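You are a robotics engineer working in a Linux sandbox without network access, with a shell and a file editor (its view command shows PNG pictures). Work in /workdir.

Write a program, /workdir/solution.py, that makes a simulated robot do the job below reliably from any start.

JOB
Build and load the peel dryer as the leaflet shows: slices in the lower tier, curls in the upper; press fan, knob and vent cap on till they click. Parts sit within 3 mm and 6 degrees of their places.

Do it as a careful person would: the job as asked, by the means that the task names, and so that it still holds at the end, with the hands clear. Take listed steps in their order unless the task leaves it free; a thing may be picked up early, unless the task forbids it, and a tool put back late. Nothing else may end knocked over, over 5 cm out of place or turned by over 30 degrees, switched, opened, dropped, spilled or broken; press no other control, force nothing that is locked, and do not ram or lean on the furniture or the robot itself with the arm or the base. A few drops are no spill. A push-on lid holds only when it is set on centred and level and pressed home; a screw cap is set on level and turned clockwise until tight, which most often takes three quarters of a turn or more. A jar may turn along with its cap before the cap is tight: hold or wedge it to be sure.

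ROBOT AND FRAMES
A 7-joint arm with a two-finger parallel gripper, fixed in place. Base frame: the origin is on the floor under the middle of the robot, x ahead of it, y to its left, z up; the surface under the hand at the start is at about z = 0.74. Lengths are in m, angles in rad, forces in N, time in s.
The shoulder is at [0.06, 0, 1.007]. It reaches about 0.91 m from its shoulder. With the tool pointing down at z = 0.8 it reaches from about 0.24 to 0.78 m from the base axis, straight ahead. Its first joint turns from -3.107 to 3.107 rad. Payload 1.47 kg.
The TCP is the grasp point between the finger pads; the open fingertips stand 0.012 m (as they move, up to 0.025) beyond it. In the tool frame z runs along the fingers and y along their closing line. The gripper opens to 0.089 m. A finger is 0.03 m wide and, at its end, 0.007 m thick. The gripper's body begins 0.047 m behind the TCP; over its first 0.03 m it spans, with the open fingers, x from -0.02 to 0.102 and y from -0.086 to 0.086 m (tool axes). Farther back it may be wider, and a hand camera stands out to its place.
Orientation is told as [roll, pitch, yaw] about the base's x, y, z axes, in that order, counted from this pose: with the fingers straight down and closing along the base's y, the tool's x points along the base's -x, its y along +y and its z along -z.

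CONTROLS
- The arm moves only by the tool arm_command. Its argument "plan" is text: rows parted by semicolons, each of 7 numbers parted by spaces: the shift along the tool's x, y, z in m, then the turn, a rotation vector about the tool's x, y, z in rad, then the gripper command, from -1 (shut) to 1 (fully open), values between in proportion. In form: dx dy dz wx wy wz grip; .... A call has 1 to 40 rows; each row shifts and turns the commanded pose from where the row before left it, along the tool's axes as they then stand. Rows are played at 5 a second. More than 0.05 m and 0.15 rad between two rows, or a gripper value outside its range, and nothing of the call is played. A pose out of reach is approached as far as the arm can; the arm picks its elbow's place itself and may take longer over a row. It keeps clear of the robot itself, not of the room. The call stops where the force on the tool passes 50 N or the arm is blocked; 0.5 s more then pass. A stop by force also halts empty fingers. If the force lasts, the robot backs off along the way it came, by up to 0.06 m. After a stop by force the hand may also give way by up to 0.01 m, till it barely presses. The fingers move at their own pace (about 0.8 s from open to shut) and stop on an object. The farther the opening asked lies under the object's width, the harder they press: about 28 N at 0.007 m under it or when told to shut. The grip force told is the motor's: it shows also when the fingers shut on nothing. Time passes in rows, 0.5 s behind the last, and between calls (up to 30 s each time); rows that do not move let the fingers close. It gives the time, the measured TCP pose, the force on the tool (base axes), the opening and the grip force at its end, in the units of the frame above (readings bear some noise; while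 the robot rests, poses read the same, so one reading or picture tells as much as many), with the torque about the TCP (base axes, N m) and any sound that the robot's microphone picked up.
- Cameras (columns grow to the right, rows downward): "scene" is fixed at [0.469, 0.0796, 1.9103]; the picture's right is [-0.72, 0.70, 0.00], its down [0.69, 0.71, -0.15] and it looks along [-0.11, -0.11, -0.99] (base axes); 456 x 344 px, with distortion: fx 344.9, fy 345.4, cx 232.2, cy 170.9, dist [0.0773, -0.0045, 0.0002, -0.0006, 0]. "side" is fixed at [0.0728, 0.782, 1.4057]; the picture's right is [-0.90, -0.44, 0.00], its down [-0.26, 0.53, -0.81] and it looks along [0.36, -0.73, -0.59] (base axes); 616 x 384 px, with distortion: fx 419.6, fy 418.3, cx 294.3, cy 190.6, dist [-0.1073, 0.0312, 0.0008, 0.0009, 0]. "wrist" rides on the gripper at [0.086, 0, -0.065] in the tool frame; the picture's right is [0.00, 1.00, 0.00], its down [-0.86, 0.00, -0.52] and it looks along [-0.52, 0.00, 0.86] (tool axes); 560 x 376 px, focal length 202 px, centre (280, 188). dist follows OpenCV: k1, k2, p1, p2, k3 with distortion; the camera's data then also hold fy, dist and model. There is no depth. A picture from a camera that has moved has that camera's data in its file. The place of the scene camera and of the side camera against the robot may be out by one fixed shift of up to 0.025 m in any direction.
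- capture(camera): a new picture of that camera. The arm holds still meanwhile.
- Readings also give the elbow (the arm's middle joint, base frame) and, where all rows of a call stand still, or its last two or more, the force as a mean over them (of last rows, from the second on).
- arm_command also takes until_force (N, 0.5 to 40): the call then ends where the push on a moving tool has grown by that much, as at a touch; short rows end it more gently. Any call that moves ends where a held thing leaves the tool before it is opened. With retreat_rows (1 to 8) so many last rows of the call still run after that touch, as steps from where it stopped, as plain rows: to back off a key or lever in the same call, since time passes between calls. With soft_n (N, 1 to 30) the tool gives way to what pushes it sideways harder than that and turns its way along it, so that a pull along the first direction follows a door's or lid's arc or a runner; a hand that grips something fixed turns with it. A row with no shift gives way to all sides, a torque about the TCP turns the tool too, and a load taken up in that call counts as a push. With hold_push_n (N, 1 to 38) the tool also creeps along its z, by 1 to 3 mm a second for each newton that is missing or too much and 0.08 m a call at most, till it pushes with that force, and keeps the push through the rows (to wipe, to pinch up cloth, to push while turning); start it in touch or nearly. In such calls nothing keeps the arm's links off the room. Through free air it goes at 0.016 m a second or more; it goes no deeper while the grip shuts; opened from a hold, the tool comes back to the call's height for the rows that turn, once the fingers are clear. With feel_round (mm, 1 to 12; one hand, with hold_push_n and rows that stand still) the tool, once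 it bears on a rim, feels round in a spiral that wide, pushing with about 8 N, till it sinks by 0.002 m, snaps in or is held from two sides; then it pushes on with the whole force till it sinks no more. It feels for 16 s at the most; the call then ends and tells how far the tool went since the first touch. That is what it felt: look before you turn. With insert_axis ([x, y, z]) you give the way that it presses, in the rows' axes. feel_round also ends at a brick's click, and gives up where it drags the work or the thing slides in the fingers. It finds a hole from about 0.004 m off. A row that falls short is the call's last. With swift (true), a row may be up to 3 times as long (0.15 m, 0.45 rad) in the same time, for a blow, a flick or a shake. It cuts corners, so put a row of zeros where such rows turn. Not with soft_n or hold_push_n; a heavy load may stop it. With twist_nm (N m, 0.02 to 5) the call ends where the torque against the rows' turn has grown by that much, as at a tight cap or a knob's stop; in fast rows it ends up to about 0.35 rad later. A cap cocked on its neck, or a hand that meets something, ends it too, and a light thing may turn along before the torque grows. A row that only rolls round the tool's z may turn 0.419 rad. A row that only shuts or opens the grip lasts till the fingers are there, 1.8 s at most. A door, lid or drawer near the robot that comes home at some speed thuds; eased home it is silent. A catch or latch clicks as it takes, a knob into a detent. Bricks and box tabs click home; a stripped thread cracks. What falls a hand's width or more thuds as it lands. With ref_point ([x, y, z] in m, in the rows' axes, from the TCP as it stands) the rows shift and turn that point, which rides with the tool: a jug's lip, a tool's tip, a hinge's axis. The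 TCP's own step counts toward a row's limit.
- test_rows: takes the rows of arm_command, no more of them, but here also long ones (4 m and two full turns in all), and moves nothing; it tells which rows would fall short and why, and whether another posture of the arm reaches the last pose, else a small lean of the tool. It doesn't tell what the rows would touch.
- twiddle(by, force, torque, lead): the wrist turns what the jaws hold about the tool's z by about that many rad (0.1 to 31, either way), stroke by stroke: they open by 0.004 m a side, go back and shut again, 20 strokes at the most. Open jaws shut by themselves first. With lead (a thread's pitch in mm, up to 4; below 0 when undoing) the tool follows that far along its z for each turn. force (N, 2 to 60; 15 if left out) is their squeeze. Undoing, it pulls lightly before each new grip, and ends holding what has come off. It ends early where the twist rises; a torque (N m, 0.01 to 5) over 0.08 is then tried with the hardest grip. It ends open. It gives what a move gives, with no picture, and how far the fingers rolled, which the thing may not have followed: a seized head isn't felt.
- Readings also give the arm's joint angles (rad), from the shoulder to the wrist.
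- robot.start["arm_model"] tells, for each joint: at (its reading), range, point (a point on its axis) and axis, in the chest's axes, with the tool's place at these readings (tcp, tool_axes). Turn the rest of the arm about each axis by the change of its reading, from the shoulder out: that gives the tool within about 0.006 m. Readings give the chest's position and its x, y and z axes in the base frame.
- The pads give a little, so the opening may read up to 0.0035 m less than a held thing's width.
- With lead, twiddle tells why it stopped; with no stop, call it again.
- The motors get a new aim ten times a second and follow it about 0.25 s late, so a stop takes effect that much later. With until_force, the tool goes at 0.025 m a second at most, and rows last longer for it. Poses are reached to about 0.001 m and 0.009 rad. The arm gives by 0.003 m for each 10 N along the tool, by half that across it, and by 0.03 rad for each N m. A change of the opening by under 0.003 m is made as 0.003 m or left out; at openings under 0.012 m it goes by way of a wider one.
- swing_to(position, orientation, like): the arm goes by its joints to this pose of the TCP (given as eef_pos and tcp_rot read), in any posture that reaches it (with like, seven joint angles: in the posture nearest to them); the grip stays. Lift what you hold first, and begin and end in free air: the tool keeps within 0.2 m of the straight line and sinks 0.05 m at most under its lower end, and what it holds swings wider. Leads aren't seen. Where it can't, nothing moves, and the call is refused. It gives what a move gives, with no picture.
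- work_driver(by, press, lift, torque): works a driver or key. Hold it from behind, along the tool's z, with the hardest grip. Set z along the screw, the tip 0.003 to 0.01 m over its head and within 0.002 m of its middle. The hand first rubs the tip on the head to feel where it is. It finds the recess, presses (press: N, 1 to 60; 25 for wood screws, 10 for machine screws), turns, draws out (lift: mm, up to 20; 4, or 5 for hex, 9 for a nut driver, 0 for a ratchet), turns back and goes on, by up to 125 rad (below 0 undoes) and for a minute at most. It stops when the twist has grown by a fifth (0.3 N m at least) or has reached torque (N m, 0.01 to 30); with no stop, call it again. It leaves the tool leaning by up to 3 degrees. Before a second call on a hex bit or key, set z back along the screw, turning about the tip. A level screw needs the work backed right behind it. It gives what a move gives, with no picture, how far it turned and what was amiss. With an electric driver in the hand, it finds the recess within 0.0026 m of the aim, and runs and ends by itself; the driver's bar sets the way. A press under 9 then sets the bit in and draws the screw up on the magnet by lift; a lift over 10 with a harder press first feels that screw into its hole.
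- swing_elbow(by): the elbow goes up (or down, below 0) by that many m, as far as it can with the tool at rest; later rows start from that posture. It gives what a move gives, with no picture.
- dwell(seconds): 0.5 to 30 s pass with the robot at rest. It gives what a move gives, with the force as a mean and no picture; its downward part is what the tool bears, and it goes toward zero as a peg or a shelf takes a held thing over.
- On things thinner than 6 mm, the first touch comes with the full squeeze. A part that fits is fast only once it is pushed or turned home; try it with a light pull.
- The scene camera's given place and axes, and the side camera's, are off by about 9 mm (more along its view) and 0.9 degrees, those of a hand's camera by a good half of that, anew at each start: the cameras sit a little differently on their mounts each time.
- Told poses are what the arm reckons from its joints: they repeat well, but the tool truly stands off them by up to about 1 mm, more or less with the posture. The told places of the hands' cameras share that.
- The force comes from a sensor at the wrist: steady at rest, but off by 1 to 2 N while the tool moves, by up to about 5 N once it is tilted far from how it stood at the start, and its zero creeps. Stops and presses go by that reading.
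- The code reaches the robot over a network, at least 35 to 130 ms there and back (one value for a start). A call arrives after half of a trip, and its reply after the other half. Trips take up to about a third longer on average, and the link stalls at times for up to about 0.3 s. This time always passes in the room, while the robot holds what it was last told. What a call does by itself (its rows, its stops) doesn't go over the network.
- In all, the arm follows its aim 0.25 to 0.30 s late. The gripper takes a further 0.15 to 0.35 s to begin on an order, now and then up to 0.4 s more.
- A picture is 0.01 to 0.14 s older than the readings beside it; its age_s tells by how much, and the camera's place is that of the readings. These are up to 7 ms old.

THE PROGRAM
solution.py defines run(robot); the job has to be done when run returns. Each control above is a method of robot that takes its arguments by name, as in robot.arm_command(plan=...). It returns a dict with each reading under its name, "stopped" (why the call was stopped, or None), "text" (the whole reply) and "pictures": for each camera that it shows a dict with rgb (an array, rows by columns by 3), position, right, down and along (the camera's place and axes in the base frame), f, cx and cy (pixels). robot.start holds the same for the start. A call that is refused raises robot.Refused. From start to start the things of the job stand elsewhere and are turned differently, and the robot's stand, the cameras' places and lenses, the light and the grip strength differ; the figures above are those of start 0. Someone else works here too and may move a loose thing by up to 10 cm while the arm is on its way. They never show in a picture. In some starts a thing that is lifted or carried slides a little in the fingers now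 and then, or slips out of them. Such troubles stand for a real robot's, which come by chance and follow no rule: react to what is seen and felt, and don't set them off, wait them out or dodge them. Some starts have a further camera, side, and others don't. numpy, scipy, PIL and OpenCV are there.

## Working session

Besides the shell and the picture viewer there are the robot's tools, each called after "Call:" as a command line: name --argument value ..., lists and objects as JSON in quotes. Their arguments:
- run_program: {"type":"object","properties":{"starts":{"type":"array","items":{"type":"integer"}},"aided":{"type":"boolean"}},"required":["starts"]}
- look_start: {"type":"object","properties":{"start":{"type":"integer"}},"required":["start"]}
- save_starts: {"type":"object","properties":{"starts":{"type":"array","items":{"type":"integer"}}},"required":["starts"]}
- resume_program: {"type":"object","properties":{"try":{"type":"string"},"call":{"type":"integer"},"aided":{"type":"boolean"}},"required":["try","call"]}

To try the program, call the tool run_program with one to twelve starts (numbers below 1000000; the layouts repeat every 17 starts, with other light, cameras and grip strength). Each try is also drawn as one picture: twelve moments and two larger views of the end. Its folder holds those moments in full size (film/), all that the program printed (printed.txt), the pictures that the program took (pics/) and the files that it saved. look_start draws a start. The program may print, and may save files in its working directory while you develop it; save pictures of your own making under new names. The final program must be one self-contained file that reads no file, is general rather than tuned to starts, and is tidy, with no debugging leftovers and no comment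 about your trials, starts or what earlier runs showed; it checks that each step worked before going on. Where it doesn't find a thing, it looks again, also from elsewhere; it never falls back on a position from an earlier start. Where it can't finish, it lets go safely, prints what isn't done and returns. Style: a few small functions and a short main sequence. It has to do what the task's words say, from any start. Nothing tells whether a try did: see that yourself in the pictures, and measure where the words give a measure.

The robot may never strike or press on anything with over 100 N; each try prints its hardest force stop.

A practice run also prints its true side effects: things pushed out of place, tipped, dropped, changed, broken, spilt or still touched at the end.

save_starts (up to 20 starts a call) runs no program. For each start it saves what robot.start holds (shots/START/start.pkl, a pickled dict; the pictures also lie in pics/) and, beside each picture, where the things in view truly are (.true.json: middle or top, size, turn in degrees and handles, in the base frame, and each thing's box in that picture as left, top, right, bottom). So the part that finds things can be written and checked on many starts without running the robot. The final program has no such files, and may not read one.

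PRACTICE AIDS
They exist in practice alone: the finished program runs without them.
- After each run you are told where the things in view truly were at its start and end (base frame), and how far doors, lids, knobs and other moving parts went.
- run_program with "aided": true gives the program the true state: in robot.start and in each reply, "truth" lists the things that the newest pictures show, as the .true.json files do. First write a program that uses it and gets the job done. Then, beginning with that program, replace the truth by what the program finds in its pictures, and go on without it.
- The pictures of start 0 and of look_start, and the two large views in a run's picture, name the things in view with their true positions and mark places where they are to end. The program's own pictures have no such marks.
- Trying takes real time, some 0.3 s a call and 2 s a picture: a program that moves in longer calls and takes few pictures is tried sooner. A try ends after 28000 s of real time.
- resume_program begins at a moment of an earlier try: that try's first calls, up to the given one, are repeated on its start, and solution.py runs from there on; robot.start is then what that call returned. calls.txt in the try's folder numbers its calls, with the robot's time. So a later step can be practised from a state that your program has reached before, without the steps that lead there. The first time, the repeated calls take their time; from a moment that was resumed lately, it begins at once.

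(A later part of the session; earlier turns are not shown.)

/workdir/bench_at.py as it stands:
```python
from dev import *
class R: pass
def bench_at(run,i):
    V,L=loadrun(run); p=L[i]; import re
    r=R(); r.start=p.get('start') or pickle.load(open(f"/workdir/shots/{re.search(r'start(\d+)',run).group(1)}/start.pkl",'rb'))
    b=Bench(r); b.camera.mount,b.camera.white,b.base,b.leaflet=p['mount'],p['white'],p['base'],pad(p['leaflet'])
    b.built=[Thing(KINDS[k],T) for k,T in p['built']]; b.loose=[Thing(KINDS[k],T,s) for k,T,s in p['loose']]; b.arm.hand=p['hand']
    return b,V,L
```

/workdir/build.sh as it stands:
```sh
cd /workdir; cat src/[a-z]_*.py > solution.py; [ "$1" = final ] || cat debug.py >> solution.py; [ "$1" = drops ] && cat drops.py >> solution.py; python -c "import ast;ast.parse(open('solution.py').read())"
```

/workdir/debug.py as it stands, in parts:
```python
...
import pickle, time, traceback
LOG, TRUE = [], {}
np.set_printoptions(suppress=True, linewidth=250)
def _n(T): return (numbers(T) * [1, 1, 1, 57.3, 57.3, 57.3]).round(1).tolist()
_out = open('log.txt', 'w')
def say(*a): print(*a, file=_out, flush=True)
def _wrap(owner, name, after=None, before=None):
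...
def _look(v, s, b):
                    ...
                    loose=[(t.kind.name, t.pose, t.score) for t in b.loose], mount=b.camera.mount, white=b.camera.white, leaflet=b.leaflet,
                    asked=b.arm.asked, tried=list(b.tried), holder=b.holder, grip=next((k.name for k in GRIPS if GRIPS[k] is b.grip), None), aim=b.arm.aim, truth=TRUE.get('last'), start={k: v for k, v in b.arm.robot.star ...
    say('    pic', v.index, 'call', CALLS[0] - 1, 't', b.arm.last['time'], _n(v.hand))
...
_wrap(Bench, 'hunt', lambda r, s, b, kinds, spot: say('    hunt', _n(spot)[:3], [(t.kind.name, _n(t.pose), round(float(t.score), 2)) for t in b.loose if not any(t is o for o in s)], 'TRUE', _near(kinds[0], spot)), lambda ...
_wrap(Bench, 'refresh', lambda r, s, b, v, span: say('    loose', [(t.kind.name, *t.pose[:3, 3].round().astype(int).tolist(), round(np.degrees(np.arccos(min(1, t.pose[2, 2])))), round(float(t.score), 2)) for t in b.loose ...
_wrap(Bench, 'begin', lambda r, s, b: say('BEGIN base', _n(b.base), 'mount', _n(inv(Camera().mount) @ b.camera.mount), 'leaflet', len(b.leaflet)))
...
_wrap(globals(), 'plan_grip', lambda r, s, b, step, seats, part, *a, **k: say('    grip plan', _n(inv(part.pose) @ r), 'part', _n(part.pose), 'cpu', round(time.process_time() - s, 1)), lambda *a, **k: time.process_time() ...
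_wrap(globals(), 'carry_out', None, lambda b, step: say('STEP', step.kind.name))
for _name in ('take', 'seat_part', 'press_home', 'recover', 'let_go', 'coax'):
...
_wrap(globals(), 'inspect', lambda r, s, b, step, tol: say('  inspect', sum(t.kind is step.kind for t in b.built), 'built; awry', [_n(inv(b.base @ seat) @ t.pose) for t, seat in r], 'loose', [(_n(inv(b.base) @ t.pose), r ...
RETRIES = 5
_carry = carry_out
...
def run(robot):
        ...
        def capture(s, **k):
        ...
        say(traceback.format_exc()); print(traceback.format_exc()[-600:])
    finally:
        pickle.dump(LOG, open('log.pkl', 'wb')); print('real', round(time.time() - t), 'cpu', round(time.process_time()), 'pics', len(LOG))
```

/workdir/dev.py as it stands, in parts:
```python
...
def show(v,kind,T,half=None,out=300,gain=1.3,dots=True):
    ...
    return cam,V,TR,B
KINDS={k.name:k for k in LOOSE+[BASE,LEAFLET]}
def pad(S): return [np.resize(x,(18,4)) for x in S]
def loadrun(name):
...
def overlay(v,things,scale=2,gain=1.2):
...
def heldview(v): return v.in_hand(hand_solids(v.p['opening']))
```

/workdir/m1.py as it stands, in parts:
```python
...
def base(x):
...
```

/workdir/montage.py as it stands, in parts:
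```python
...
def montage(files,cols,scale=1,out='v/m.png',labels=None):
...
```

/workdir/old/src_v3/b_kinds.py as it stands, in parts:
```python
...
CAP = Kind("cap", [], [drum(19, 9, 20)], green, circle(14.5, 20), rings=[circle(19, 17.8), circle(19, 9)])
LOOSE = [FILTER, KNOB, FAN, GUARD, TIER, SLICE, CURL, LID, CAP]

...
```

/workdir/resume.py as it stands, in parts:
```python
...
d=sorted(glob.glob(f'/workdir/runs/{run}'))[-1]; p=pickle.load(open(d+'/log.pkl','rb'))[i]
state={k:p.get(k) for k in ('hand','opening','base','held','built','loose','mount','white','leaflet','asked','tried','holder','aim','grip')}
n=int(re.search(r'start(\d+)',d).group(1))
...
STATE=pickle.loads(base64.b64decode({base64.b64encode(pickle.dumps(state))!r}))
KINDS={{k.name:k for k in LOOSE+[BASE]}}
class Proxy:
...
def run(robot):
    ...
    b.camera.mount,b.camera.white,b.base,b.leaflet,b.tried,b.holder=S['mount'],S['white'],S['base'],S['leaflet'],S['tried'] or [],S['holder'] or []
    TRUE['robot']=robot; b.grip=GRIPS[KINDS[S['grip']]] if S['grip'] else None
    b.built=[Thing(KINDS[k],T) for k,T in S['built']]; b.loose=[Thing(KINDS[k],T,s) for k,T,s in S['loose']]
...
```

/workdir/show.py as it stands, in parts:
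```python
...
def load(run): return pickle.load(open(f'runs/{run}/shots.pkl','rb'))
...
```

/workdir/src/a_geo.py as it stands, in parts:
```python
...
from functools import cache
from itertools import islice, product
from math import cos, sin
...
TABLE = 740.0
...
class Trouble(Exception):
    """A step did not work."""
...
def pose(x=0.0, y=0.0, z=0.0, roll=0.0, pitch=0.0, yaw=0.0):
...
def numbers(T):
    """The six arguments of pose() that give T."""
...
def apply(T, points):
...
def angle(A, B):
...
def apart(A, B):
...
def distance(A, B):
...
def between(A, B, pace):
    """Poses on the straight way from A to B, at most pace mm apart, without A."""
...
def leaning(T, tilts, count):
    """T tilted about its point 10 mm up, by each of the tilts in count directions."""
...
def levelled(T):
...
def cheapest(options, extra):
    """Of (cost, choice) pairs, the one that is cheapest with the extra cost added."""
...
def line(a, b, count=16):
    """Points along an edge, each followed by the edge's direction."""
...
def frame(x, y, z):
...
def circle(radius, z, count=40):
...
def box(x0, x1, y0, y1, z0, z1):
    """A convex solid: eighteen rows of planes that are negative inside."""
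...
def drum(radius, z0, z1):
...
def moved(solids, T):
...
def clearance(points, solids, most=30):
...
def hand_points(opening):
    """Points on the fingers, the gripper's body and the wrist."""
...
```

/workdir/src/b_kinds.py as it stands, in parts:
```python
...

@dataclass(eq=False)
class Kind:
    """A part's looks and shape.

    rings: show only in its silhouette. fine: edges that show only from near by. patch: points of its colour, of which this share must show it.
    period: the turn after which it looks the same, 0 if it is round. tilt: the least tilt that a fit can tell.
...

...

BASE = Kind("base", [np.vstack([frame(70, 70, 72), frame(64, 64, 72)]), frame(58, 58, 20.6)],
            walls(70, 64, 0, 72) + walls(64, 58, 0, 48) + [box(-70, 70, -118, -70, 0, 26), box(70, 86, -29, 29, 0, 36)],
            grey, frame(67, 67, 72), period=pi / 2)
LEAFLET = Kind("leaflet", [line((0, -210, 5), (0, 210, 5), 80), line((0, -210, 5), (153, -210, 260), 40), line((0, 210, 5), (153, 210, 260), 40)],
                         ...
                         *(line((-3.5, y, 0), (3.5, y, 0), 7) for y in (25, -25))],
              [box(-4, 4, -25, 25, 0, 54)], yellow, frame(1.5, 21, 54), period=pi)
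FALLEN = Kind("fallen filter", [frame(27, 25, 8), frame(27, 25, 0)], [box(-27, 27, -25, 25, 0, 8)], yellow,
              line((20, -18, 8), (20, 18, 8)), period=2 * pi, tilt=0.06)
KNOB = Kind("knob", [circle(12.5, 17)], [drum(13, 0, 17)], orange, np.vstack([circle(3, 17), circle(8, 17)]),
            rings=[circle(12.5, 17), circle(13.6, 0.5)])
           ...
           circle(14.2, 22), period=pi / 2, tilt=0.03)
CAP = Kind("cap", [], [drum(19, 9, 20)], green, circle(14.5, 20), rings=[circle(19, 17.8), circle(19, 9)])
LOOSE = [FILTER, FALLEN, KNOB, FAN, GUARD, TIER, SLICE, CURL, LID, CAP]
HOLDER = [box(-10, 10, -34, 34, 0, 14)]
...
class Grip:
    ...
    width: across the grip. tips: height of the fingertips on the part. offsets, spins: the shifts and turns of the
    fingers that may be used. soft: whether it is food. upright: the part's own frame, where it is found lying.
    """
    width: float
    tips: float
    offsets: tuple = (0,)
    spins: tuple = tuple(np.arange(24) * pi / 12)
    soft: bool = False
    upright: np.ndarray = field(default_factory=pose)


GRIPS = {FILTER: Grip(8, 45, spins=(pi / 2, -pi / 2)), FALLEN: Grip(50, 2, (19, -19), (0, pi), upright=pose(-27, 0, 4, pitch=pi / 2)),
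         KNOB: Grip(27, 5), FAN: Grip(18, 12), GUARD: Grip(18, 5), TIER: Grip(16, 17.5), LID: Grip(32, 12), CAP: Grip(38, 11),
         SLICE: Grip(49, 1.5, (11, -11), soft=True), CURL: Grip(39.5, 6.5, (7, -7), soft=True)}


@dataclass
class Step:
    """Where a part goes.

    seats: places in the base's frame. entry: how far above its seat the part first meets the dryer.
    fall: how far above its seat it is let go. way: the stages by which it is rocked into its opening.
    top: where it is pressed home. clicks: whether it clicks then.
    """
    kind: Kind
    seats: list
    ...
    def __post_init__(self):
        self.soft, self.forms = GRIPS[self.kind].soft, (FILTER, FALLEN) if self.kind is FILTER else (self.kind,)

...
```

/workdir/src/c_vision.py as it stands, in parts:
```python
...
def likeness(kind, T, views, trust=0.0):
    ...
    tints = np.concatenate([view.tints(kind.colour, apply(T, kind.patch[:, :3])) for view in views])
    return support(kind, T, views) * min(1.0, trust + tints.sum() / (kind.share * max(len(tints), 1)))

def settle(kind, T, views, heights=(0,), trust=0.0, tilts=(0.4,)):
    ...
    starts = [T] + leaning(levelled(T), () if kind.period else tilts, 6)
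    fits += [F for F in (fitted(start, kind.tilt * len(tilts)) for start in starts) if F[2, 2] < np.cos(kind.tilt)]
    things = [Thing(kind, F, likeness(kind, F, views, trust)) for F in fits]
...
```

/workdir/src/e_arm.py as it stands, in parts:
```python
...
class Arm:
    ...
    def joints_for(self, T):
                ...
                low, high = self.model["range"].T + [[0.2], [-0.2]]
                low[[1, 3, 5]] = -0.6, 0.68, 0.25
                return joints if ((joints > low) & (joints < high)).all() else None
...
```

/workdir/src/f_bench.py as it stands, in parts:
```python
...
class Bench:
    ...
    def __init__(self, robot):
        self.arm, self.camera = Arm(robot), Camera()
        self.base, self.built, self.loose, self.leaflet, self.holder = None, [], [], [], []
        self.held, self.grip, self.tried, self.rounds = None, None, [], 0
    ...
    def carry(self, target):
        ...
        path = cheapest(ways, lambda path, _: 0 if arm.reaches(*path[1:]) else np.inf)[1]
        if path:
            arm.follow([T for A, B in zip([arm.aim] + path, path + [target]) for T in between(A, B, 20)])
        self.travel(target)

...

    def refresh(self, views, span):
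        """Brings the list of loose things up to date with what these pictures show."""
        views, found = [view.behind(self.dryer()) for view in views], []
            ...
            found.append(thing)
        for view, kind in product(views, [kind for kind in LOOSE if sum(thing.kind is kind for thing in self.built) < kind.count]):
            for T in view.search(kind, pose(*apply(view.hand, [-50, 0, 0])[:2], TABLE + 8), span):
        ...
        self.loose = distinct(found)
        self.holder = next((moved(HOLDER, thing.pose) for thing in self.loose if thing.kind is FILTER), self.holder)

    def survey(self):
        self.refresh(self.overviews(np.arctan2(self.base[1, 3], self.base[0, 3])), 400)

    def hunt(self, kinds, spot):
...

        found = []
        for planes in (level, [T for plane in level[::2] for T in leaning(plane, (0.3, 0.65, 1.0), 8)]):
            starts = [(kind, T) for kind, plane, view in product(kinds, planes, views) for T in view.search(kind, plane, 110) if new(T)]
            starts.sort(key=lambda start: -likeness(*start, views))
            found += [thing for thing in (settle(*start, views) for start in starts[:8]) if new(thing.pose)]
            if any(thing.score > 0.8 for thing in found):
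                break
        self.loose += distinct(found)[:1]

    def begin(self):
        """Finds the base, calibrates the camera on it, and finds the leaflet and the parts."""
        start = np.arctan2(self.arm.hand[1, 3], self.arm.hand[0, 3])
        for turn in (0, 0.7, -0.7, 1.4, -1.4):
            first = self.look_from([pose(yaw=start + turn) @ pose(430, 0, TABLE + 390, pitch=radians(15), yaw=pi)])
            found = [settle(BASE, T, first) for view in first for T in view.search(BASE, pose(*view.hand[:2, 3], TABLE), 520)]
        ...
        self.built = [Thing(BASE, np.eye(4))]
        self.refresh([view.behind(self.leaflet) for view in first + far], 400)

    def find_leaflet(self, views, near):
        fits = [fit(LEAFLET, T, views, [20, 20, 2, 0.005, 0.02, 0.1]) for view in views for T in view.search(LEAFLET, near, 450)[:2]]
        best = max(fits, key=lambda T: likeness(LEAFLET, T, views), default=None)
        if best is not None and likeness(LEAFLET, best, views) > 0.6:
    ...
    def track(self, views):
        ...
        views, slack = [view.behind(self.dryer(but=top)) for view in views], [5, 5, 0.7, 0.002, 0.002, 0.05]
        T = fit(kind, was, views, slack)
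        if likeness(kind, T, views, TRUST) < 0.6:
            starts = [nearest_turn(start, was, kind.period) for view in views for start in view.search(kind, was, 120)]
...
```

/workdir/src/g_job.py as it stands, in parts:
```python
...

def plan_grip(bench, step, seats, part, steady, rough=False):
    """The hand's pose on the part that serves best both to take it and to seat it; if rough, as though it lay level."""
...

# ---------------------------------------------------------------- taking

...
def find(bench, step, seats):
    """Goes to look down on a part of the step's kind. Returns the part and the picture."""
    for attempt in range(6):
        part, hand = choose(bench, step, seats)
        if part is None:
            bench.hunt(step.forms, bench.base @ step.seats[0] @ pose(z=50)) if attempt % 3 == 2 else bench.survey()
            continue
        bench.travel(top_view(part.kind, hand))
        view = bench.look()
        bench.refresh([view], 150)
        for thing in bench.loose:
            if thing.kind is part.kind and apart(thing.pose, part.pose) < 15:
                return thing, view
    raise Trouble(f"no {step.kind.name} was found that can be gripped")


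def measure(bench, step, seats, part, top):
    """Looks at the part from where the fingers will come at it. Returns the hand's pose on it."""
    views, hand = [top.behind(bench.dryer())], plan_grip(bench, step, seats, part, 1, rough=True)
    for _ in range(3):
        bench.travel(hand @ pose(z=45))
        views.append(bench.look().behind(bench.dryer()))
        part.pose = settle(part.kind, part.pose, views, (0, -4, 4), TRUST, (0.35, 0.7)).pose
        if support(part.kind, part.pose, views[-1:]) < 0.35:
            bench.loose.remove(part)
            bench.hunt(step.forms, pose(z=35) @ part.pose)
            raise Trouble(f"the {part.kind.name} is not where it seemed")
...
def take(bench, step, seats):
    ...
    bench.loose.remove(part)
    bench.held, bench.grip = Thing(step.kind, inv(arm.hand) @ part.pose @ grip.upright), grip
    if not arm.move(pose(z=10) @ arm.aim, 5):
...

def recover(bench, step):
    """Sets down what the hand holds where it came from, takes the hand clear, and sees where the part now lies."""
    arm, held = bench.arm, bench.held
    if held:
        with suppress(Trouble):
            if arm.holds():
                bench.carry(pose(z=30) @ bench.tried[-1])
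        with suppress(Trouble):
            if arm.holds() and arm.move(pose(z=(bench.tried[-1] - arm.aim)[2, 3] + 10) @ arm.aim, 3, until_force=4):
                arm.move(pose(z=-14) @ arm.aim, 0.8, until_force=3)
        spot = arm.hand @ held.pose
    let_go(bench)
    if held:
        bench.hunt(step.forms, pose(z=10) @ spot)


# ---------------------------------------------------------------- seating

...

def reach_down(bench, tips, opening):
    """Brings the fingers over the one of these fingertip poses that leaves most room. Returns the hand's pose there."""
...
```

```bash
cd /workdir && cat > t5.py <<'E'
from bench_at import *
b,V,L=bench_at('029_start109',64)
top=[t for t in b.built if t.kind is TIER][-1]; was=b.base@top.pose
v=V[64].behind(b.dryer(but=top))
T=fit(TIER,was,[v],[5,5,.7,.002,.002,.05]); print(numbers(inv(was)@T),support(TIER,T,[v]),likeness(TIER,T,[v],TRUST),len(v.trace(TIER,T)[0]))
a=overlay(v,[(TIER,was)],1.5,1.5); c=overlay(heldview(V[64]),[(TIER,L[64]['held'][1])],1.5,1.5)
montage([a,c],2,1,'v/m.png')
E
python t5.py; grep -h "track tier\|track lid" runs/029_*/log.txt | awk '{print $2,$NF}' | sort -k2 -n | head -30 | tr '\n' ';'
```

```text
[ 0.  0.  0. -0.  0. -0.] 0.0 0.0 0
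tier 0.49;tier 0.51;tier 0.52;tier 0.53;tier 0.53;tier 0.54;tier 0.54;tier 0.54;tier 0.55;tier 0.56;tier 0.56;tier 0.57;tier 0.57;tier 0.57;tier 0.57;tier 0.57;tier 0.57;tier 0.58;tier 0.58;tier 0.6;tier 0.6;tier 0.61;tier 0.62;tier 0.63;tier 0.63;tier 0.63;tier 0.63;tier 0.64;tier 0.64;tier 0.64;
```

View /workdir/v/m.png

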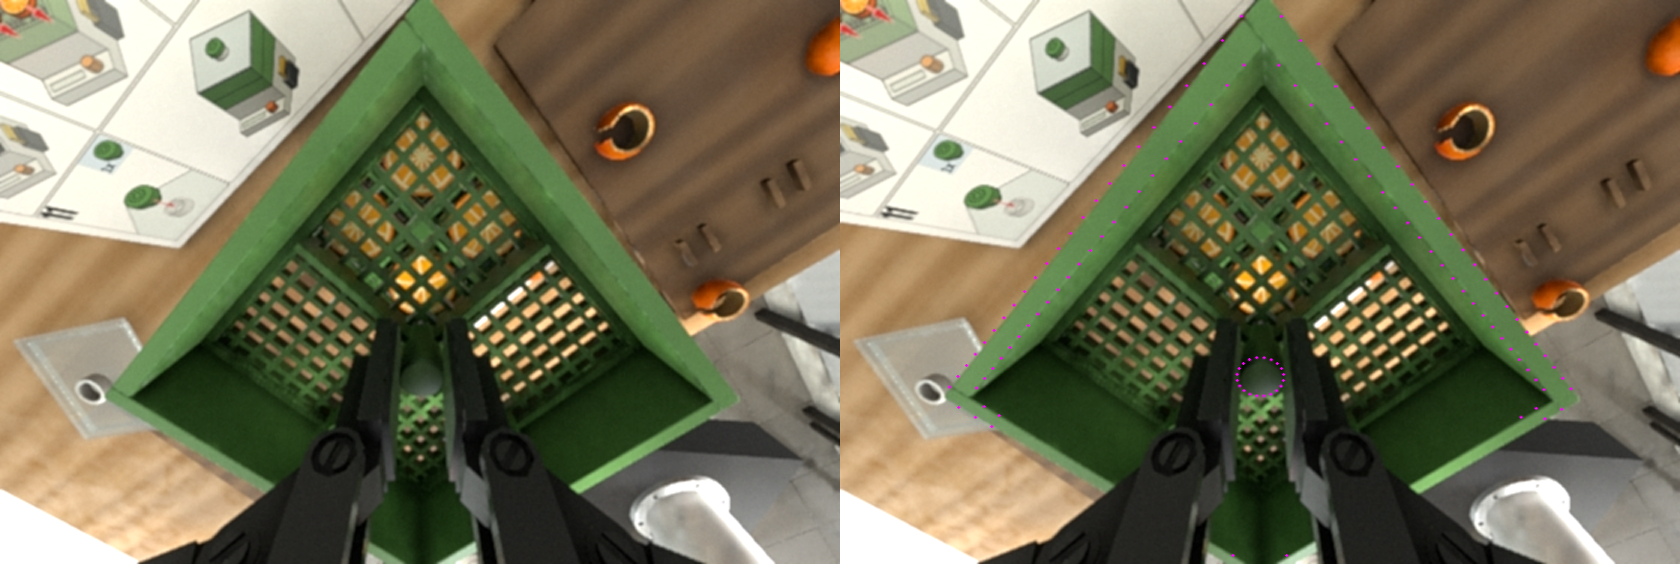

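```bash
cd /workdir && cat >> debug.py <<'E'
def verdict(truth):
    get = lambda word: [t for t in truth or [] if t['name'].endswith(word) and 'centre' in t]
    at = lambda t: pose(*np.multiply(t['centre'], 1000), yaw=radians(t['yaw']))
    if not get('base'): return 'no truth'
    B = at(get('base')[0]) @ pose(-8, 24, -36); out = []
    tiers = sorted(get('tier'), key=lambda t: t['centre'][2])
    for word, seats, parent in (('filter', [(78.7, 0, 33)], None), ('knob', [(38, -97, 35)], None), ('fan', [(0, 0, 35)], None), ('guard', [(0, 0, 56)], None), ('tier', [(0, 0, 86), (0, 0, 120)], None),
                        ('slice', [(x, y, 76) for x in (31, -31) for y in (31, -31)], 0), ('curl', [(x, y, 117) for x in (31, -31) for y in (31, -31)], 1), ('lid', [(0, 0, 145)], None), ('cap', [(0, 0, 157)], None)):
        e = []
        for t in sorted(get(word), key=lambda t: t['centre'][2]):
            d = min(((inv(B) @ at(t))[:3, 3] - s for s in seats), key=norm); e.append(f'{norm(d):.1f}')
            if parent is not None and len(tiers) == 2: e[-1] += f'/{norm(d[:2] - (inv(B) @ at(tiers[parent]))[:2, 3]):.1f}'
            if 4 < t.get('tilt', 0) < 176: e[-1] += f"@{t['tilt']}"
        if e: out.append(word + ' ' + ' '.join(e))
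    return '; '.join(out)
E
python - <<'E'
p='/workdir/debug.py'; s=open(p).read()
s=s.replace("    finally:\n        pickle.dump(LOG","    finally:\n        if TRUE.get('last'): say('END', verdict(robot0.capture(camera='scene').get('truth')))\n        pickle.dump(LOG")
s=s.replace("RETRIES = 5","RETRIES = 4")
open(p,'w').write(s)
E
python - <<'E'
from dev import *
s=open('debug.py').read(); exec(s[s.index('def verdict'):])
import re
for n in range(100,112):
    L=pickle.load(open(f'runs/029_start{n}/log.pkl','rb')); print(n,verdict(L[-1]['truth']))
E
grep -h "held" runs/029_start10[0-2]/log.txt | grep "open 1[56]" | head -20 | cut -c1-110
```

```text
100 filter 1.1; fan 0.4; guard 1.2; tier 1.0 1.0; slice 1.7/0.8 0.3/0.8 0.3/0.7 1.7/0.7; curl 2.6/2.1 1.0/0.6 1.3/0.7 0.3/0.7; lid 1.7; cap 22.1
101 filter 1.7; fan 0.6; guard 0.6; tier 0.5 1.4; slice 0.8/0.4 1.2/1.4 1.1/0.6 1.6/1.1; curl 1.0/0.4 1.5/1.1 2.5/1.1 1.1/1.2; lid 0.6; cap 23.0
102 filter 0.5; fan 0.3; guard 0.3; tier 1.5 2.9; slice 1.5/0.1 1.7/0.1 1.4/1.1 3.0/1.9; curl 3.8/0.9 3.8/1.1 3.6/0.9 2.1/1.1; lid 2.9; cap 21.2
103 filter 1.0; fan 0.5; guard 15.1@12; tier 405.6 11.2@7; slice 180.3/493.6 243.8/573.0 315.3/653.2 389.0/732.1; curl 282.0/264.8@20 453.8/443.2@23 192.3/165.8 246.0/225.8; lid 413.1; cap 377.7
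104 filter 0.7; fan 0.3; guard 248.4; tier 1.4 2.2; slice 2.3/1.4 1.3/0.1 1.1/0.9 2.3/1.1; curl 2.2/0.9 1.4/1.3 2.6/0.9 3.3/1.3; lid 1.2; cap 22.1
105 filter 1.5; fan 0.6; guard 0.6; tier 0.4 1.2; slice 1.1/0.6 1.6/1.5 1.2/1.5 2.3/2.5; curl 1.1/0.6 0.3/1.5 0.6/0.7 1.1/0.7; lid 0.4; cap 22.0
106 filter 1.0; fan 1.3; guard 0.9; tier 2.2 3.1; slice 1.5/1.7 0.8/1.4 1.6/0.6 2.0/0.6; curl 1.7/2.0 2.5/1.4 3.6/0.6 2.5/0.8; lid 1.0; cap 21.1
107 filter 1.0; fan 0.2; guard 0.9; tier 1.4 1.4; slice 0.7/1.2 0.5/1.5 1.0/0.8 1.4/0.3; curl 2.3/1.5 0.9/1.2 1.4/0.3 1.4/0.3; lid 0.8; cap 22.0
108 filter 0.7; fan 0.0; guard 1.0; tier 1.4 2.2; slice 1.4/0.0 0.0/1.4 1.4/0.0 1.0/1.0; curl 2.2/0.0 3.2/1.0 2.2/0.0 2.0/1.0; lid 3.2; cap 20.0
109 filter 0.6; fan 0.6; guard 0.6; tier 1.6 2.6; slice 2.3/0.9 2.3/1.1 2.8/1.2 1.9/0.4; curl 2.8/1.3 3.1/1.3 1.3/1.8 2.1/0.7; lid 2.3; cap 23.2
110 filter 1.3; fan 0.6; guard 1.6; tier 0.4 1.4; slice 1.0/0.9 0.4/0.7 0.5/0.3 1.3/1.6; curl 2.1/1.2 1.1/0.3 0.5/0.9 1.9/1.3; lid 1.4; cap 22.0
111 filter 1.2; fan 0.0; guard 1.4; tier 1.0 2.2; slice 1.4/1.0 2.2/1.4 1.4/1.0 1.4/1.0; curl 279.7/259.4@23 2.2/1.4 3.6/1.4 2.2/0.0; lid 1.0; cap 22.0
    held [-0.1, -0.2, -0.0] [-0.2, 0.3, 0.0] 0.65 open 15.8 20.3 true [0.0, -0.2, -1.0]
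    held [0.0, -0.0, -0.0] [0.0, -0.0, -0.0] 0.67 open 15.8 21.0 true [-0.7, -0.2, -0.6]
    held [-0.1, -0.3, -0.2] [0.1, 0.0, -0.0] 0.7 open 15.8 20.8 true [-0.5, -0.3, -0.7]
    held [0.1, 0.0, -0.1] [0.1, 0.0, 0.0] 0.7 open 15.8 20.5 true [-0.1, -0.3, -0.1]
    held [0.1, 0.2, 0.2] [0.2, 0.5, 0.1] 0.6 open 15.8 18.8 true [-0.3, -0.0, -0.2]
    held [0.1, -0.2, -0.1] [-0.1, -0.1, 0.1] 0.68 open 15.8 18.7 true [-0.4, -0.4, -0.2]
    held [-0.1, -0.1, -0.0] [0.0, -0.0, 0.1] 0.66 open 15.8 18.5 true [-0.6, -0.6, -0.4]
    held [0.0, 0.3, 0.1] [0.1, 0.1, 0.0] 0.67 open 15.8 18.6 true [-0.4, 0.4, -0.1]
    held [0.0, -0.1, 0.1] [-0.2, -0.3, 0.1] 0.65 open 15.9 20.9 true [0.4, 0.3, 0.7]
    held [0.1, 0.0, 0.0] [-0.0, 0.1, 0.1] 0.63 open 15.9 20.4 true [0.0, 0.5, -0.3]
    held [-0.1, 0.4, 0.0] [-0.3, 0.0, 0.1] 0.66 open 15.9 20.3 true [0.8, 0.1, 0.2]
    held [0.2, -0.6, 0.0] [0.3, 0.1, 0.1] 0.67 open 15.9 20.4 true [1.3, -0.0, -0.3]
    held [-0.8, -0.2, -0.0] [-0.4, 0.3, 0.1] 0.67 open 15.9 21.6 true [1.1, 0.0, 0.6]
    held [-0.2, -0.1, -0.1] [0.0, 0.1, 0.0] 0.72 open 15.9 21.5 true [0.6, -0.4, -0.5]
    held [0.0, -0.0, -0.1] [0.0, -0.1, 0.0] 0.58 open 15.9 21.6 true [1.2, -0.2, 0.4]
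    held [-0.3, -0.2, 0.0] [0.1, -0.3, 0.0] 0.61 open 15.9 21.6 true [0.8, -0.2, -0.3]
    held [0.5, -0.1, 0.1] [0.1, -0.1, 0.1] 0.61 open 16.0 21.1 true [0.2, -0.3, -0.4]
    held [0.1, 0.1, 0.0] [0.2, 0.7, 0.0] 0.69 open 16.0 20.7 true [0.1, -0.1, 0.1]
    held [-0.2, -0.2, 0.1] [0.0, -0.0, 0.0] 0.72 open 16.0 21.3 true [-0.4, -0.7, -0.7]
    held [0.1, 0.1, 0.0] [0.1, 0.2, 0.0] 0.71 open 16.0 20.5 true [-0.4, -1.0, -0.7]
```

```bash
cd /workdir && python - <<'E'
def sub(p,*pairs):
    s=open(p).read()
    for a,b in zip(pairs[::2],pairs[1::2]):
        assert s.count(a)==1,(p,a,s.count(a)); s=s.replace(a,b)
    open(p,'w').write(s)
def cut(p,a,b,new):
    s=open(p).read(); i=s.index(a); j=s.index(b,i) if b else len(s); open(p,'w').write(s[:i]+new+s[j:])
open('ed.py','w').write('''def sub(p,*pairs):
    s=open(p).read()
    for a,b in zip(pairs[::2],pairs[1::2]):
        assert s.count(a)==1,(p,a,s.count(a)); s=s.replace(a,b)
    open(p,'w').write(s)
def cut(p,a,b,new):
    s=open(p).read(); i=s.index(a); j=s.index(b,i) if b else len(s); open(p,'w').write(s[:i]+new+s[j:])
A,B,C,D,E,F,G=['/workdir/src/'+n+'.py' for n in 'a_geo b_kinds c_vision d_world e_arm f_bench g_job'.split()]
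''')
from ed import *
# kinds
cut(B,'    rings: show only','BASE = Kind','''    rings: show only in its silhouette. fine: edges that show only from near by. outline: the level edge that is searched for.
    patch: points of its colour, of which this share must show it. period: the turn after which it looks the same, 0 if it is round.
    tilt: the least tilt that a fit can tell. upright: the part's own frame, if this is how it looks when it has fallen over.
    favour: what its edges count for against those of a plainer look.
    """
    name: str
    edges: list
    solids: list
    colour: object
    patch: np.ndarray
    rings: list = ()
    fine: list = ()
    outline: np.ndarray = None
    period: float = 0.0
    count: int = 1
    share: float = 0.8
    tilt: float = 0.14
    upright: np.ndarray = field(default_factory=pose)
    favour: float = 1.0

    def __post_init__(self):
        self.outline = [*self.edges, *self.rings][0] if self.outline is None else self.outline
        self.edges, self.rings, self.fine = (np.vstack([np.zeros((0, 6)), *part]) for part in (self.edges, self.rings, self.fine))
        points = np.vstack([self.edges, self.rings])[:, :3]
        self.radius, self.bounds = norm(points[:, :2], axis=1).max(), np.vstack([points[::3], points[::3] * [1, 1, 0]])
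        self.turns = [pose(yaw=yaw) for yaw in np.arange(0, 2 * pi - 0.01, self.period or pi / 12)]

    def fallen(self, upright, edges, patch, **more):
        """How the part looks in another attitude; the edges are given in its own frame."""
        rings, *edges = (np.c_[apply(upright, part[:, :3]), part[:, 3:] @ upright[:3, :3].T] for part in (self.rings, *edges))
        return Kind(f"fallen {self.name}", edges, moved(self.solids, upright), self.colour, patch, [rings], share=self.share, upright=upright, **more)

    def inverted(self, height, edges, patch):
        return self.fallen(pose(z=height, roll=pi), edges, patch, favour=1.12)

    def lying(self, radius, middle, half, edges, period):
        return self.fallen(pose(-middle, 0, radius, pitch=pi / 2), edges, frame(half / 2, radius / 2, 1.8 * radius),
                           outline=frame(half, radius, radius), period=period)


''')
cut(B,'FALLEN = Kind','KNOB = Kind','')
sub(B,'CAP = Kind("cap", [], [drum(19, 9, 20)]','CAP = Kind("cap", [], [drum(19, 9, 20), drum(11.5, 0, 9)]','[FILTER, FALLEN, KNOB','[FILTER, KNOB')
cut(B,'    fingers that may be used','@dataclass\nclass Step','''    fingers that may be used. soft: whether it is food.
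    """
    width: float
    tips: float
    offsets: tuple = (0,)
    spins: tuple = tuple(np.arange(24) * pi / 12)
    soft: bool = False


GRIPS = {FILTER: Grip(8, 45, spins=(pi / 2, -pi / 2)), KNOB: Grip(27, 5), FAN: Grip(18, 12), GUARD: Grip(18, 5), TIER: Grip(16, 17.5),
         SLICE: Grip(49, 1.5, (11, -11), soft=True), CURL: Grip(39.5, 6.5, (7, -7), soft=True), LID: Grip(32, 12), CAP: Grip(38, 11)}
FALLEN = {
    FILTER: {FILTER.fallen(pose(-27, 0, 4, pitch=pi / 2), [frame(27, 25, z) @ np.kron(np.eye(2), pose(pitch=pi / 2)[:3, :3]) + [4, 0, 27, 0, 0, 0] for z in (8, 0)],
                           line((20, -18, 8), (20, 18, 8)), period=2 * pi, tilt=0.06): Grip(50, 2, (0, 17, -17), (0, pi))},
    KNOB: {KNOB.inverted(17, [circle(13.3, 0), circle(3.2, 0)], circle(8, 17)): Grip(27, 4),
           KNOB.lying(13.3, 8.5, 8.5, [circle(12.5, 17), circle(13.3, 0)], pi): Grip(27, 4, (0, 6, -6), (0, pi))},
    FAN: {FAN.inverted(20.7, [circle(29.2, 0), circle(3.2, 0, 20)], circle(15, 20.7)): Grip(58, 10)},
    CURL: {CURL.lying(20, 10.3, 10.3, [circle(16, 20.3), circle(16, 0.3)], pi): Grip(39.5, 6, (0, 4, -4), (0, pi), soft=True)},
    CAP: {CAP.inverted(20, [circle(19, 9), circle(11.5, 0)], circle(15.5, 11)): Grip(38, 2),
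          CAP.lying(19, 13.5, 4.5, [circle(19, 9), circle(11.5, 0)], 2 * pi): Grip(38, 7, (0, 6, -6), (0, pi))}}
GRIPS.update(pair for forms in FALLEN.values() for pair in forms.items())


''')
sub(B,'FILTER.fallen(pose(-27, 0, 4, pitch=pi / 2), [frame(27, 25, z) @ np.kron(np.eye(2), pose(pitch=pi / 2)[:3, :3]) + [4, 0, 27, 0, 0, 0] for z in (8, 0)],\n                           line((20, -18, 8), (20, 18, 8)), period=2 * pi, tilt=0.06)',
 'Kind("fallen filter", [frame(27, 25, 8), frame(27, 25, 0)], [box(-27, 27, -25, 25, 0, 8)], yellow, line((20, -18, 8), (20, 18, 8)),\n                  period=2 * pi, tilt=0.06, upright=pose(-27, 0, 4, pitch=pi / 2))',
 '(FILTER, FALLEN) if self.kind is FILTER else (self.kind,)','(self.kind, *FALLEN.get(self.kind, ()))')
# vision
sub(C,'return support(kind, T, views) * min(1.0,','return kind.favour * support(kind, T, views) * min(1.0,',
 'if F[2, 2] < np.cos(kind.tilt)]','if 0.6 < F[2, 2] < np.cos(kind.tilt)]')
# arm
sub(E,'low[[1, 3, 5]] = -0.6, 0.68, 0.25','low[[1, 3, 5]] = -0.6, 0.68, 0.25 if joints[1] < 0.6 else 0.1')
# bench
sub(F,'self.leaflet, self.holder = None, [], [], [], []','self.leaflet, self.holder, self.spots = None, [], [], [], [], []',
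 '''        if path:
            arm.follow([T for A, B in zip([arm.aim] + path, path + [target]) for T in between(A, B, 20)])
''','''        route = path + [target] if path else [pose(z=40) @ arm.aim]
        arm.follow([T for A, B in zip([arm.aim] + route, route) for T in between(A, B, 20)])
''',
 '''    def refresh(self, views, span):
        """Brings the list of loose things up to date with what these pictures show."""''','''    def refresh(self, views, span, kinds=LOOSE):
        """Brings the list of loose things up to date with what these pictures show, searching them for these kinds."""''',
 '[kind for kind in LOOSE if sum','[kind for kind in kinds if sum',
 '''        self.holder = next((moved(HOLDER, thing.pose) for thing in self.loose if thing.kind is FILTER), self.holder)
''','',
 '''    def survey(self):
        self.refresh(self.overviews(np.arctan2(self.base[1, 3], self.base[0, 3])), 400)''','''    def survey(self, kinds):
        self.refresh(self.overviews(np.arctan2(self.base[1, 3], self.base[0, 3])), 400, kinds)''',
 '''first + far], 400)
''','''first + far], 400)
        self.holder = [solid for thing in self.loose if thing.kind is FILTER for solid in moved(HOLDER, thing.pose)]
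        spots = [pose(*(a.pose + b.pose)[:2, 3] / 2, TABLE) for a, b in combinations_with_replacement(self.loose, 2)]
        self.spots = [spot for spot in spots if all(apart(spot, thing.pose) > 50 for thing in self.loose if thing.kind is SLICE)]
''')
cut(F,'        found = []\n        for planes','    def begin(','''        found = []
        for planes in (level, [T for plane in level[::2] for T in leaning(plane, (0.35, 0.7), 8)]):
            for kind in kinds:
                starts = [T for plane, view in product(planes, views) for T in view.search(kind, plane, 110) if new(T)]
                starts.sort(key=lambda T: -likeness(kind, T, views))
                found += [thing for thing in (settle(kind, T, views) for T in starts[:6]) if new(thing.pose)]
            if any(thing.score > 0.8 for thing in found):
                break
        for thing in distinct(found)[:1]:
            if thing.kind.period:
                thing.pose = nearest_turn(thing.pose, spot @ inv(thing.kind.upright), thing.kind.period)
            self.loose.append(thing)

''')
sub(F,'''        T = fit(kind, was, views, slack)
        if likeness(kind, T, views, TRUST) < 0.6:''','''        if sum(len(view.trace(kind, was)[0]) for view in views) < 15:
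            return
        T = fit(kind, was, views, slack)
        if likeness(kind, T, views, TRUST) < 0.6:''')
sub(A,'import islice, product','import combinations_with_replacement, islice, product')
# job
cut(G,'def plan_grip(','# ---------------------------------------------------------------- taking','''def grounded(hand, points):
    """Whether the gripper, behind its fingers, comes down to the bench."""
    return apply(hand, points[points[:, 2] > 10])[:, 2].min() < TABLE + 13


def plan_grip(bench, step, seats, part, steady, rough=False):
    """The hand's pose on the part that serves best to take it and to seat it, or else to right it; if rough, as though it lay level."""
    grip, at, onward = GRIPS[part.kind], levelled(part.pose) if rough else part.pose, {}
    floor = box(-2000, 2000, -2000, 2000, 0, TABLE - 8 if at[2, 2] > 0.99 else apply(at, part.kind.bounds)[:, 2].min() - 1)
    points, solids = hand_points(spread(grip, True)), np.array(bench.obstacles(but=part) + [floor])

    def then(held):
        lean, beneath = np.arctan2(-held[0, 2], held[2, 2]), -apply(inv(held), points[points[:, 2] < 10])[:, 2].min()
        righting = 25 + 12 * max(lean - 1.05, -0.52 - lean, 0) + 0.2 * np.clip(beneath, 0, 12)
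        return min(righting, plan_seat(bench, step, seats, grip, held)[0]) if part.kind is step.kind else righting

    def extra(choice, limit):
        T = at @ grip_pose(grip, *choice)
        way = [T, T @ pose(z=20), T @ pose(z=45), pose(z=50) @ T, pose(z=90) @ T] + [top_view(part.kind, T)] * (not steady)
        shape = (choice[0] * bool(part.kind.period), *choice[1:])
        if onward.get(shape, 0) > limit or grounded(T, points) or not bench.arm.reaches(*way[::2], way[-1]):
            return np.inf
        cost = crowding(points, way, solids)
        if cost < limit and shape not in onward:
            onward[shape] = then(inv(grip_pose(grip, *shape)) @ part.kind.upright)
        return cost + onward.get(shape, np.inf)

    def cost(choice):
        T = at @ grip_pose(grip, *choice)
        repeats = sum(distance(T, other) < 30 and abs(T[:3, 1] @ other[:3, 1]) > 0.85 for other in bench.tried)
        hiding = bool(part.kind.period) * sin(2 * choice[0]) ** 2
        return awkwardness(T) + 0.5 * choice[3] + steady * angle(T, bench.arm.hand) + 2 * repeats + hiding

    leans = radians([0, 10, 20, 30, 37, 44, 50, 56, 62, -10, -20, -30, -42, -54])
    choice = cheapest([(cost(choice), choice) for choice in product(grip.spins, leans, grip.offsets, (0, 2))], extra)[1]
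    if choice is None:
        raise Trouble(f"there is no way to grip the {part.kind.name}")
    return at @ grip_pose(grip, *choice)


def plan_rest(bench):
    """The hand's pose that holds its part over a free spot, as upright as the hand allows."""
    kind, held, points, solids = bench.held.kind, bench.held.pose, bench.bulk(), np.array(bench.obstacles())

    def drawback(spot):
        room = clearance(apply(spot, [[0, 0, 12]]), solids, kind.radius + 70)
        used = sum(apart(spot, T) < 40 for T in bench.tried)
        return apart(spot, bench.arm.hand) / 200 + abs(norm(spot[:2, 3]) - 580) / 80 - room / 15 + 2 * used

    spots, options = [], []
    for spot in sorted(bench.spots, key=drawback):
        spots += [spot] * all(apart(spot, other) > 60 for other in spots)
    for tilt, yaw, turn in product((0, 0.25, 0.5, 0.8, 1.1, pi / 2), np.arange(12) * pi / 6, kind.turns):
        rest = pose(pitch=tilt, yaw=yaw) @ turn
        hand = pose(z=-apply(rest, kind.bounds)[:, 2].min()) @ rest @ inv(held)
        options += [(14 * tilt + awkwardness(spot @ hand) + 0.5 * rank, spot @ hand) for rank, spot in enumerate(spots[:5]) if hand[2, 2] > 0.3]

    def extra(T, _):
        clear = not grounded(T, points) and bench.arm.reaches(T, pose(z=40) @ T)
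        return crowding(points, [T, T @ pose(z=25)], solids) if clear else np.inf

    hand = cheapest(options, extra)[1]
    if hand is None:
        raise Trouble(f"there is no place to set the {kind.name} down")
    return pose(z=TABLE + 21 - apply(hand, points)[:, 2].min()) @ hand


''')
cut(G,'    for attempt in range(6):\n        part, hand = choose','        bench.travel(top_view','''    searches = [lambda: bench.survey(step.forms), lambda: bench.hunt(step.forms, bench.base @ step.seats[0] @ pose(z=50))]
    for _ in range(5):
        part, hand = choose(bench, step, seats)
        if part is None and not searches:
            break
        if part is None:
            searches.pop(0)()
            continue
''')
sub(G,'part.pose @ grip.upright), grip','part.pose @ part.kind.upright), grip','pose(z=35) @ part.pose)','pose(z=35) @ part.pose @ part.kind.upright)')
cut(G,'def recover(','# ---------------------------------------------------------------- seating','''def recover(bench, step):
    """Sets down what the hand holds, takes the hand clear, and sees how the part now lies."""
    arm, held = bench.arm, bench.held
    with suppress(Trouble):
        if held and arm.holds():
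            bench.carry(plan_rest(bench))
    with suppress(Trouble):
        if held and arm.holds():
            arm.move(pose(z=TABLE - 3 - apply(arm.aim, bench.bulk())[:, 2].min()) @ arm.aim, 0.6, until_force=2.5)
    spot = arm.hand @ held.pose if held else None
    let_go(bench)
    if held:
        bench.hunt(step.forms, pose(z=10) @ spot)


''')
cut(G,'    for _ in range(3):\n        seat, was','def reach_down(','''    for attempt in range(6):
        seat, was = plan_seat(bench, step, seats, bench.grip, bench.held.pose)[1], bench.base
        if seat is None or bench.grip is not GRIPS[step.kind]:
            raise Trouble(f"the {step.kind.name} has to be set down and gripped anew")
        arm.move(seat_view(step.kind, hand(step.fall))) if attempt and seat is last else bench.carry(seat_view(step.kind, hand(step.fall)))
        above = bench.look()
        bench.watch_held(above)
        bench.track([above])
        if apart(was, bench.base) > 10:
            continue
        arm.move(hand(step.entry + HOVER), 5, until_force=4)
        near = bench.look()
        bench.watch_held(near)
        bench.track([above, near])
        if lower(bench, step, seat, attempt):
            return let_go(bench)
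        arm.move(pose(z=step.entry + HOVER - standoff(step.kind, inv(bench.base @ seat) @ arm.hand @ bench.held.pose).min()) @ arm.aim, 4)
    raise Trouble(f"the {step.kind.name} does not go in")


''')
sub(G,'arm.move(seat_view(step.kind, hand(step.fall))) if attempt and seat is last else bench.carry(','bench.carry(')
sub('/workdir/dev.py','KINDS={k.name:k for k in LOOSE+[BASE,LEAFLET]}','''for _f in FALLEN.values():
    for _i,_k in enumerate(_f): _k.name+='2'*_i
KINDS={k.name:k for k in [*GRIPS,BASE,LEAFLET]}''')
sub('/workdir/resume.py','for k in LOOSE+[BASE]','for k in [*GRIPS,BASE]',"'holder','aim'","'holder','spots','aim'","TRUE['robot']=robot;","TRUE['robot']=robot; b.spots=S['spots'] or [];")
sub('/workdir/debug.py',"LOG, TRUE = [], {}\n","LOG, TRUE = [], {}\nfor _f in FALLEN.values():\n    for _i, _k in enumerate(_f): _k.name += '2' * _i\n",'holder=b.holder,','holder=b.holder, spots=b.spots,',
 "lambda r, s, b, v, span: say","lambda r, s, b, v, span, *k: say","lambda b, v, span: list","lambda b, v, span, *k: list",
 "_wrap(globals(), 'carry_out'","_wrap(globals(), 'plan_rest', lambda r, s, b: say('    rest', _n(r), 'part tilt', round(np.degrees(np.arccos((r @ b.held.pose)[2, 2].clip(-1, 1))))))\n_wrap(globals(), 'carry_out'")
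sub('/workdir/bench_at.py',"b.arm.hand=p['hand']\n","""b.arm.hand=b.arm.aim=p['hand']; b.holder=pad(p.get('holder') or [])
    first=[Thing(KINDS[k],T) for k,T,s in next(q for q in L if q['loose'])['loose']]
    b.spots=p.get('spots') or [s for s in (pose(*(a.pose + c.pose)[:2, 3] / 2, TABLE) for a, c in combinations_with_replacement(first, 2)) if all(apart(s,t.pose)>50 for t in first if t.kind is SLICE)]
""")
E
cat > t5.py <<'E'
from bench_at import *
def n6(T): return (numbers(T)*[1,1,1,57.3,57.3,57.3]).round().astype(int).tolist()
def test(b,step,part,seats=None):
    t=time.time()
    try: h=plan_grip(b,step,seats or step.seats,part,3)
    except Trouble as e: print('  ',e,round(time.time()-t,1)); return
    b.held=Thing(step.kind,inv(h)@part.pose@part.kind.upright); b.grip=GRIPS[part.kind]; b.arm.opening=b.grip.width; b.loose.remove(part); b.arm.hand=h
    c=plan_seat(b,step,seats or step.seats,b.grip,b.held.pose)[0]; t1=time.time()
    try: r=plan_rest(b); print('  grip',n6(inv(part.pose)@h),'hand',n6(h),'seat',round(c,1),'rest',n6(r),'tilt',round(np.degrees(np.arccos(min(1,(r@b.held.pose)[2,2])))),'z',round(apply(r@b.held.pose,step.kind.bounds)[:,2].min()),round(t1-t,1),round(time.time()-t1,1))
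    except Trouble as e: print('  grip',n6(inv(part.pose)@h),e)
    b.held=None; b.loose.append(part)
if __name__=='__main__':
    b,V,L=bench_at('029_start106',15)
    knob=[t for t in b.loose if t.kind is KNOB][0]; knob.pose=settle(KNOB,knob.pose,[V[14],V[15]],(0,-4,4),TRUST,(.35,.7)).pose
    test(b,STEPS[1],knob)
    b,V,L=bench_at('029_start110',14); test(b,STEPS[1],[t for t in b.loose if t.kind is KNOB][0])
    V,L=loadrun('029_start111'); i=max(i for i,p in enumerate(L) if sum(k=='curl' for k,*_ in p['built'])==3 and not any(k=='lid' for k,*_ in p['built']) and p['hand'][0,3]<330 and p['hand'][1,3]<0 and p['hand'][2,3]<850)
    b,V,L=bench_at('029_start111',i+1); c=[t for t in b.loose if t.kind is CURL][0]; print(n6(c.pose)); test(b,STEPS[7],c,[s for s in STEPS[7].seats if not any(np.allclose(s,t.pose) for t in b.built)])
    b,V,L=bench_at('029_start100',14)
    for step in STEPS:
        for form in step.forms[1:]:
            for yaw in (0,1.57,3.14) if form.period else (0,):
                part=Thing(form,pose(420,-250,748,yaw=yaw)); b.loose=[t for t in b.loose if apart(t.pose,part.pose)>55]+[part]; print(form.name,yaw,end=''); test(b,step,part); b.loose.remove(part)
E
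python t5.py
```

```text
  grip [-5, -5, 33, 0, -42, 45] hand [753, 202, 781, 4, -11, 50] seat 5.2 rest [544, 195, 799, 0, -28, 180] tilt 14 z 761 0.9 0.4
  grip [-8, -2, 33, 0, 44, -165] hand [895, 204, 773, 0, 44, -165] seat 5.5 rest [764, 92, 794, 0, 44, -150] tilt 0 z 761 1.1 0.4
[290, -84, 747, 3, -24, -22]
  grip [13, 4, 34, 0, -42, -165] hand [289, -81, 784, 4, -18, 171] seat inf rest [485, -215, 803, 0, -28, 150] tilt 14 z 761 1.8 0.3
fallen filter 0  grip [0, 0, 25, 0, 0, 180] hand [420, -250, 773, 0, 0, 180] seat inf rest [464, -394, 796, 0, 61, -120] tilt 29 z 761 0.6 0.0
fallen filter 1.57  grip [-18, 0, 31, 0, 30, 180] hand [420, -268, 779, 0, 30, -90] seat inf rest [464, -393, 793, 0, 57, -120] tilt 63 z 761 0.6 0.0
fallen filter 3.14  grip [15, 0, 27, 0, -10, 180] hand [405, -250, 775, 0, -10, 0] seat inf rest [460, -399, 808, 0, 66, -120] tilt 14 z 761 0.5 0.1
fallen knob 0  grip [1, 0, 32, 0, -20, 15] there is no place to set the knob down
fallen knob2 0  grip [17, 0, 31, 0, 50, 0] hand [437, -250, 779, 0, 50, 0] seat inf rest [466, -401, 793, 0, -26, 90] tilt 14 z 761 0.6 0.4
fallen knob2 1.57  grip [6, 0, 29, 0, 0, 180] hand [420, -244, 777, 0, 0, -90] seat inf rest [458, -480, 788, 0, 61, 90] tilt 29 z 761 0.6 0.2
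fallen knob2 3.14  grip [6, 0, 29, 0, 0, 180] hand [414, -250, 777, 0, 0, 0] seat inf rest [458, -480, 788, 0, 61, 90] tilt 29 z 761 0.5 0.2
fallen fan 0  grip [3, 1, 35, 0, -20, 15] there is no place to set the fan down
fallen curl 0  grip [16, 0, 32, 0, 56, 0] hand [436, -250, 780, 0, 56, 0] seat 3.7 rest [470, -392, 795, 0, -20, 150] tilt 14 z 761 0.6 0.4
fallen curl 1.57  grip [4, 0, 32, 0, 0, 180] hand [420, -246, 780, 0, 0, -90] seat inf rest [458, -483, 789, 0, 61, 90] tilt 29 z 761 0.6 0.2
fallen curl 3.14  grip [6, 0, 34, 0, -30, 180] hand [414, -250, 782, 0, -30, 0] seat 7.4 rest [456, -389, 788, 0, 46, 180] tilt 14 z 765 0.5 0.3
fallen cap 0  grip [2, 0, 30, 0, -20, 15] there is no place to set the cap down
fallen cap2 0  grip [13, 0, 35, 0, 44, 0] hand [433, -250, 783, 0, 44, 0] seat 5.3 rest [466, -398, 796, 0, -32, 90] tilt 14 z 761 0.5 0.4
fallen cap2 1.57  grip [4, 0, 35, 0, -10, 180] hand [420, -246, 783, 0, -10, -90] seat inf rest [461, -386, 793, 0, 51, 150] tilt 29 z 761 0.6 0.2
fallen cap2 3.14  grip [8, 0, 35, 0, -30, 180] hand [412, -250, 783, 0, -30, 0] seat 7.4 rest [456, -389, 790, 0, 46, 180] tilt 14 z 761 0.5 0.3
```

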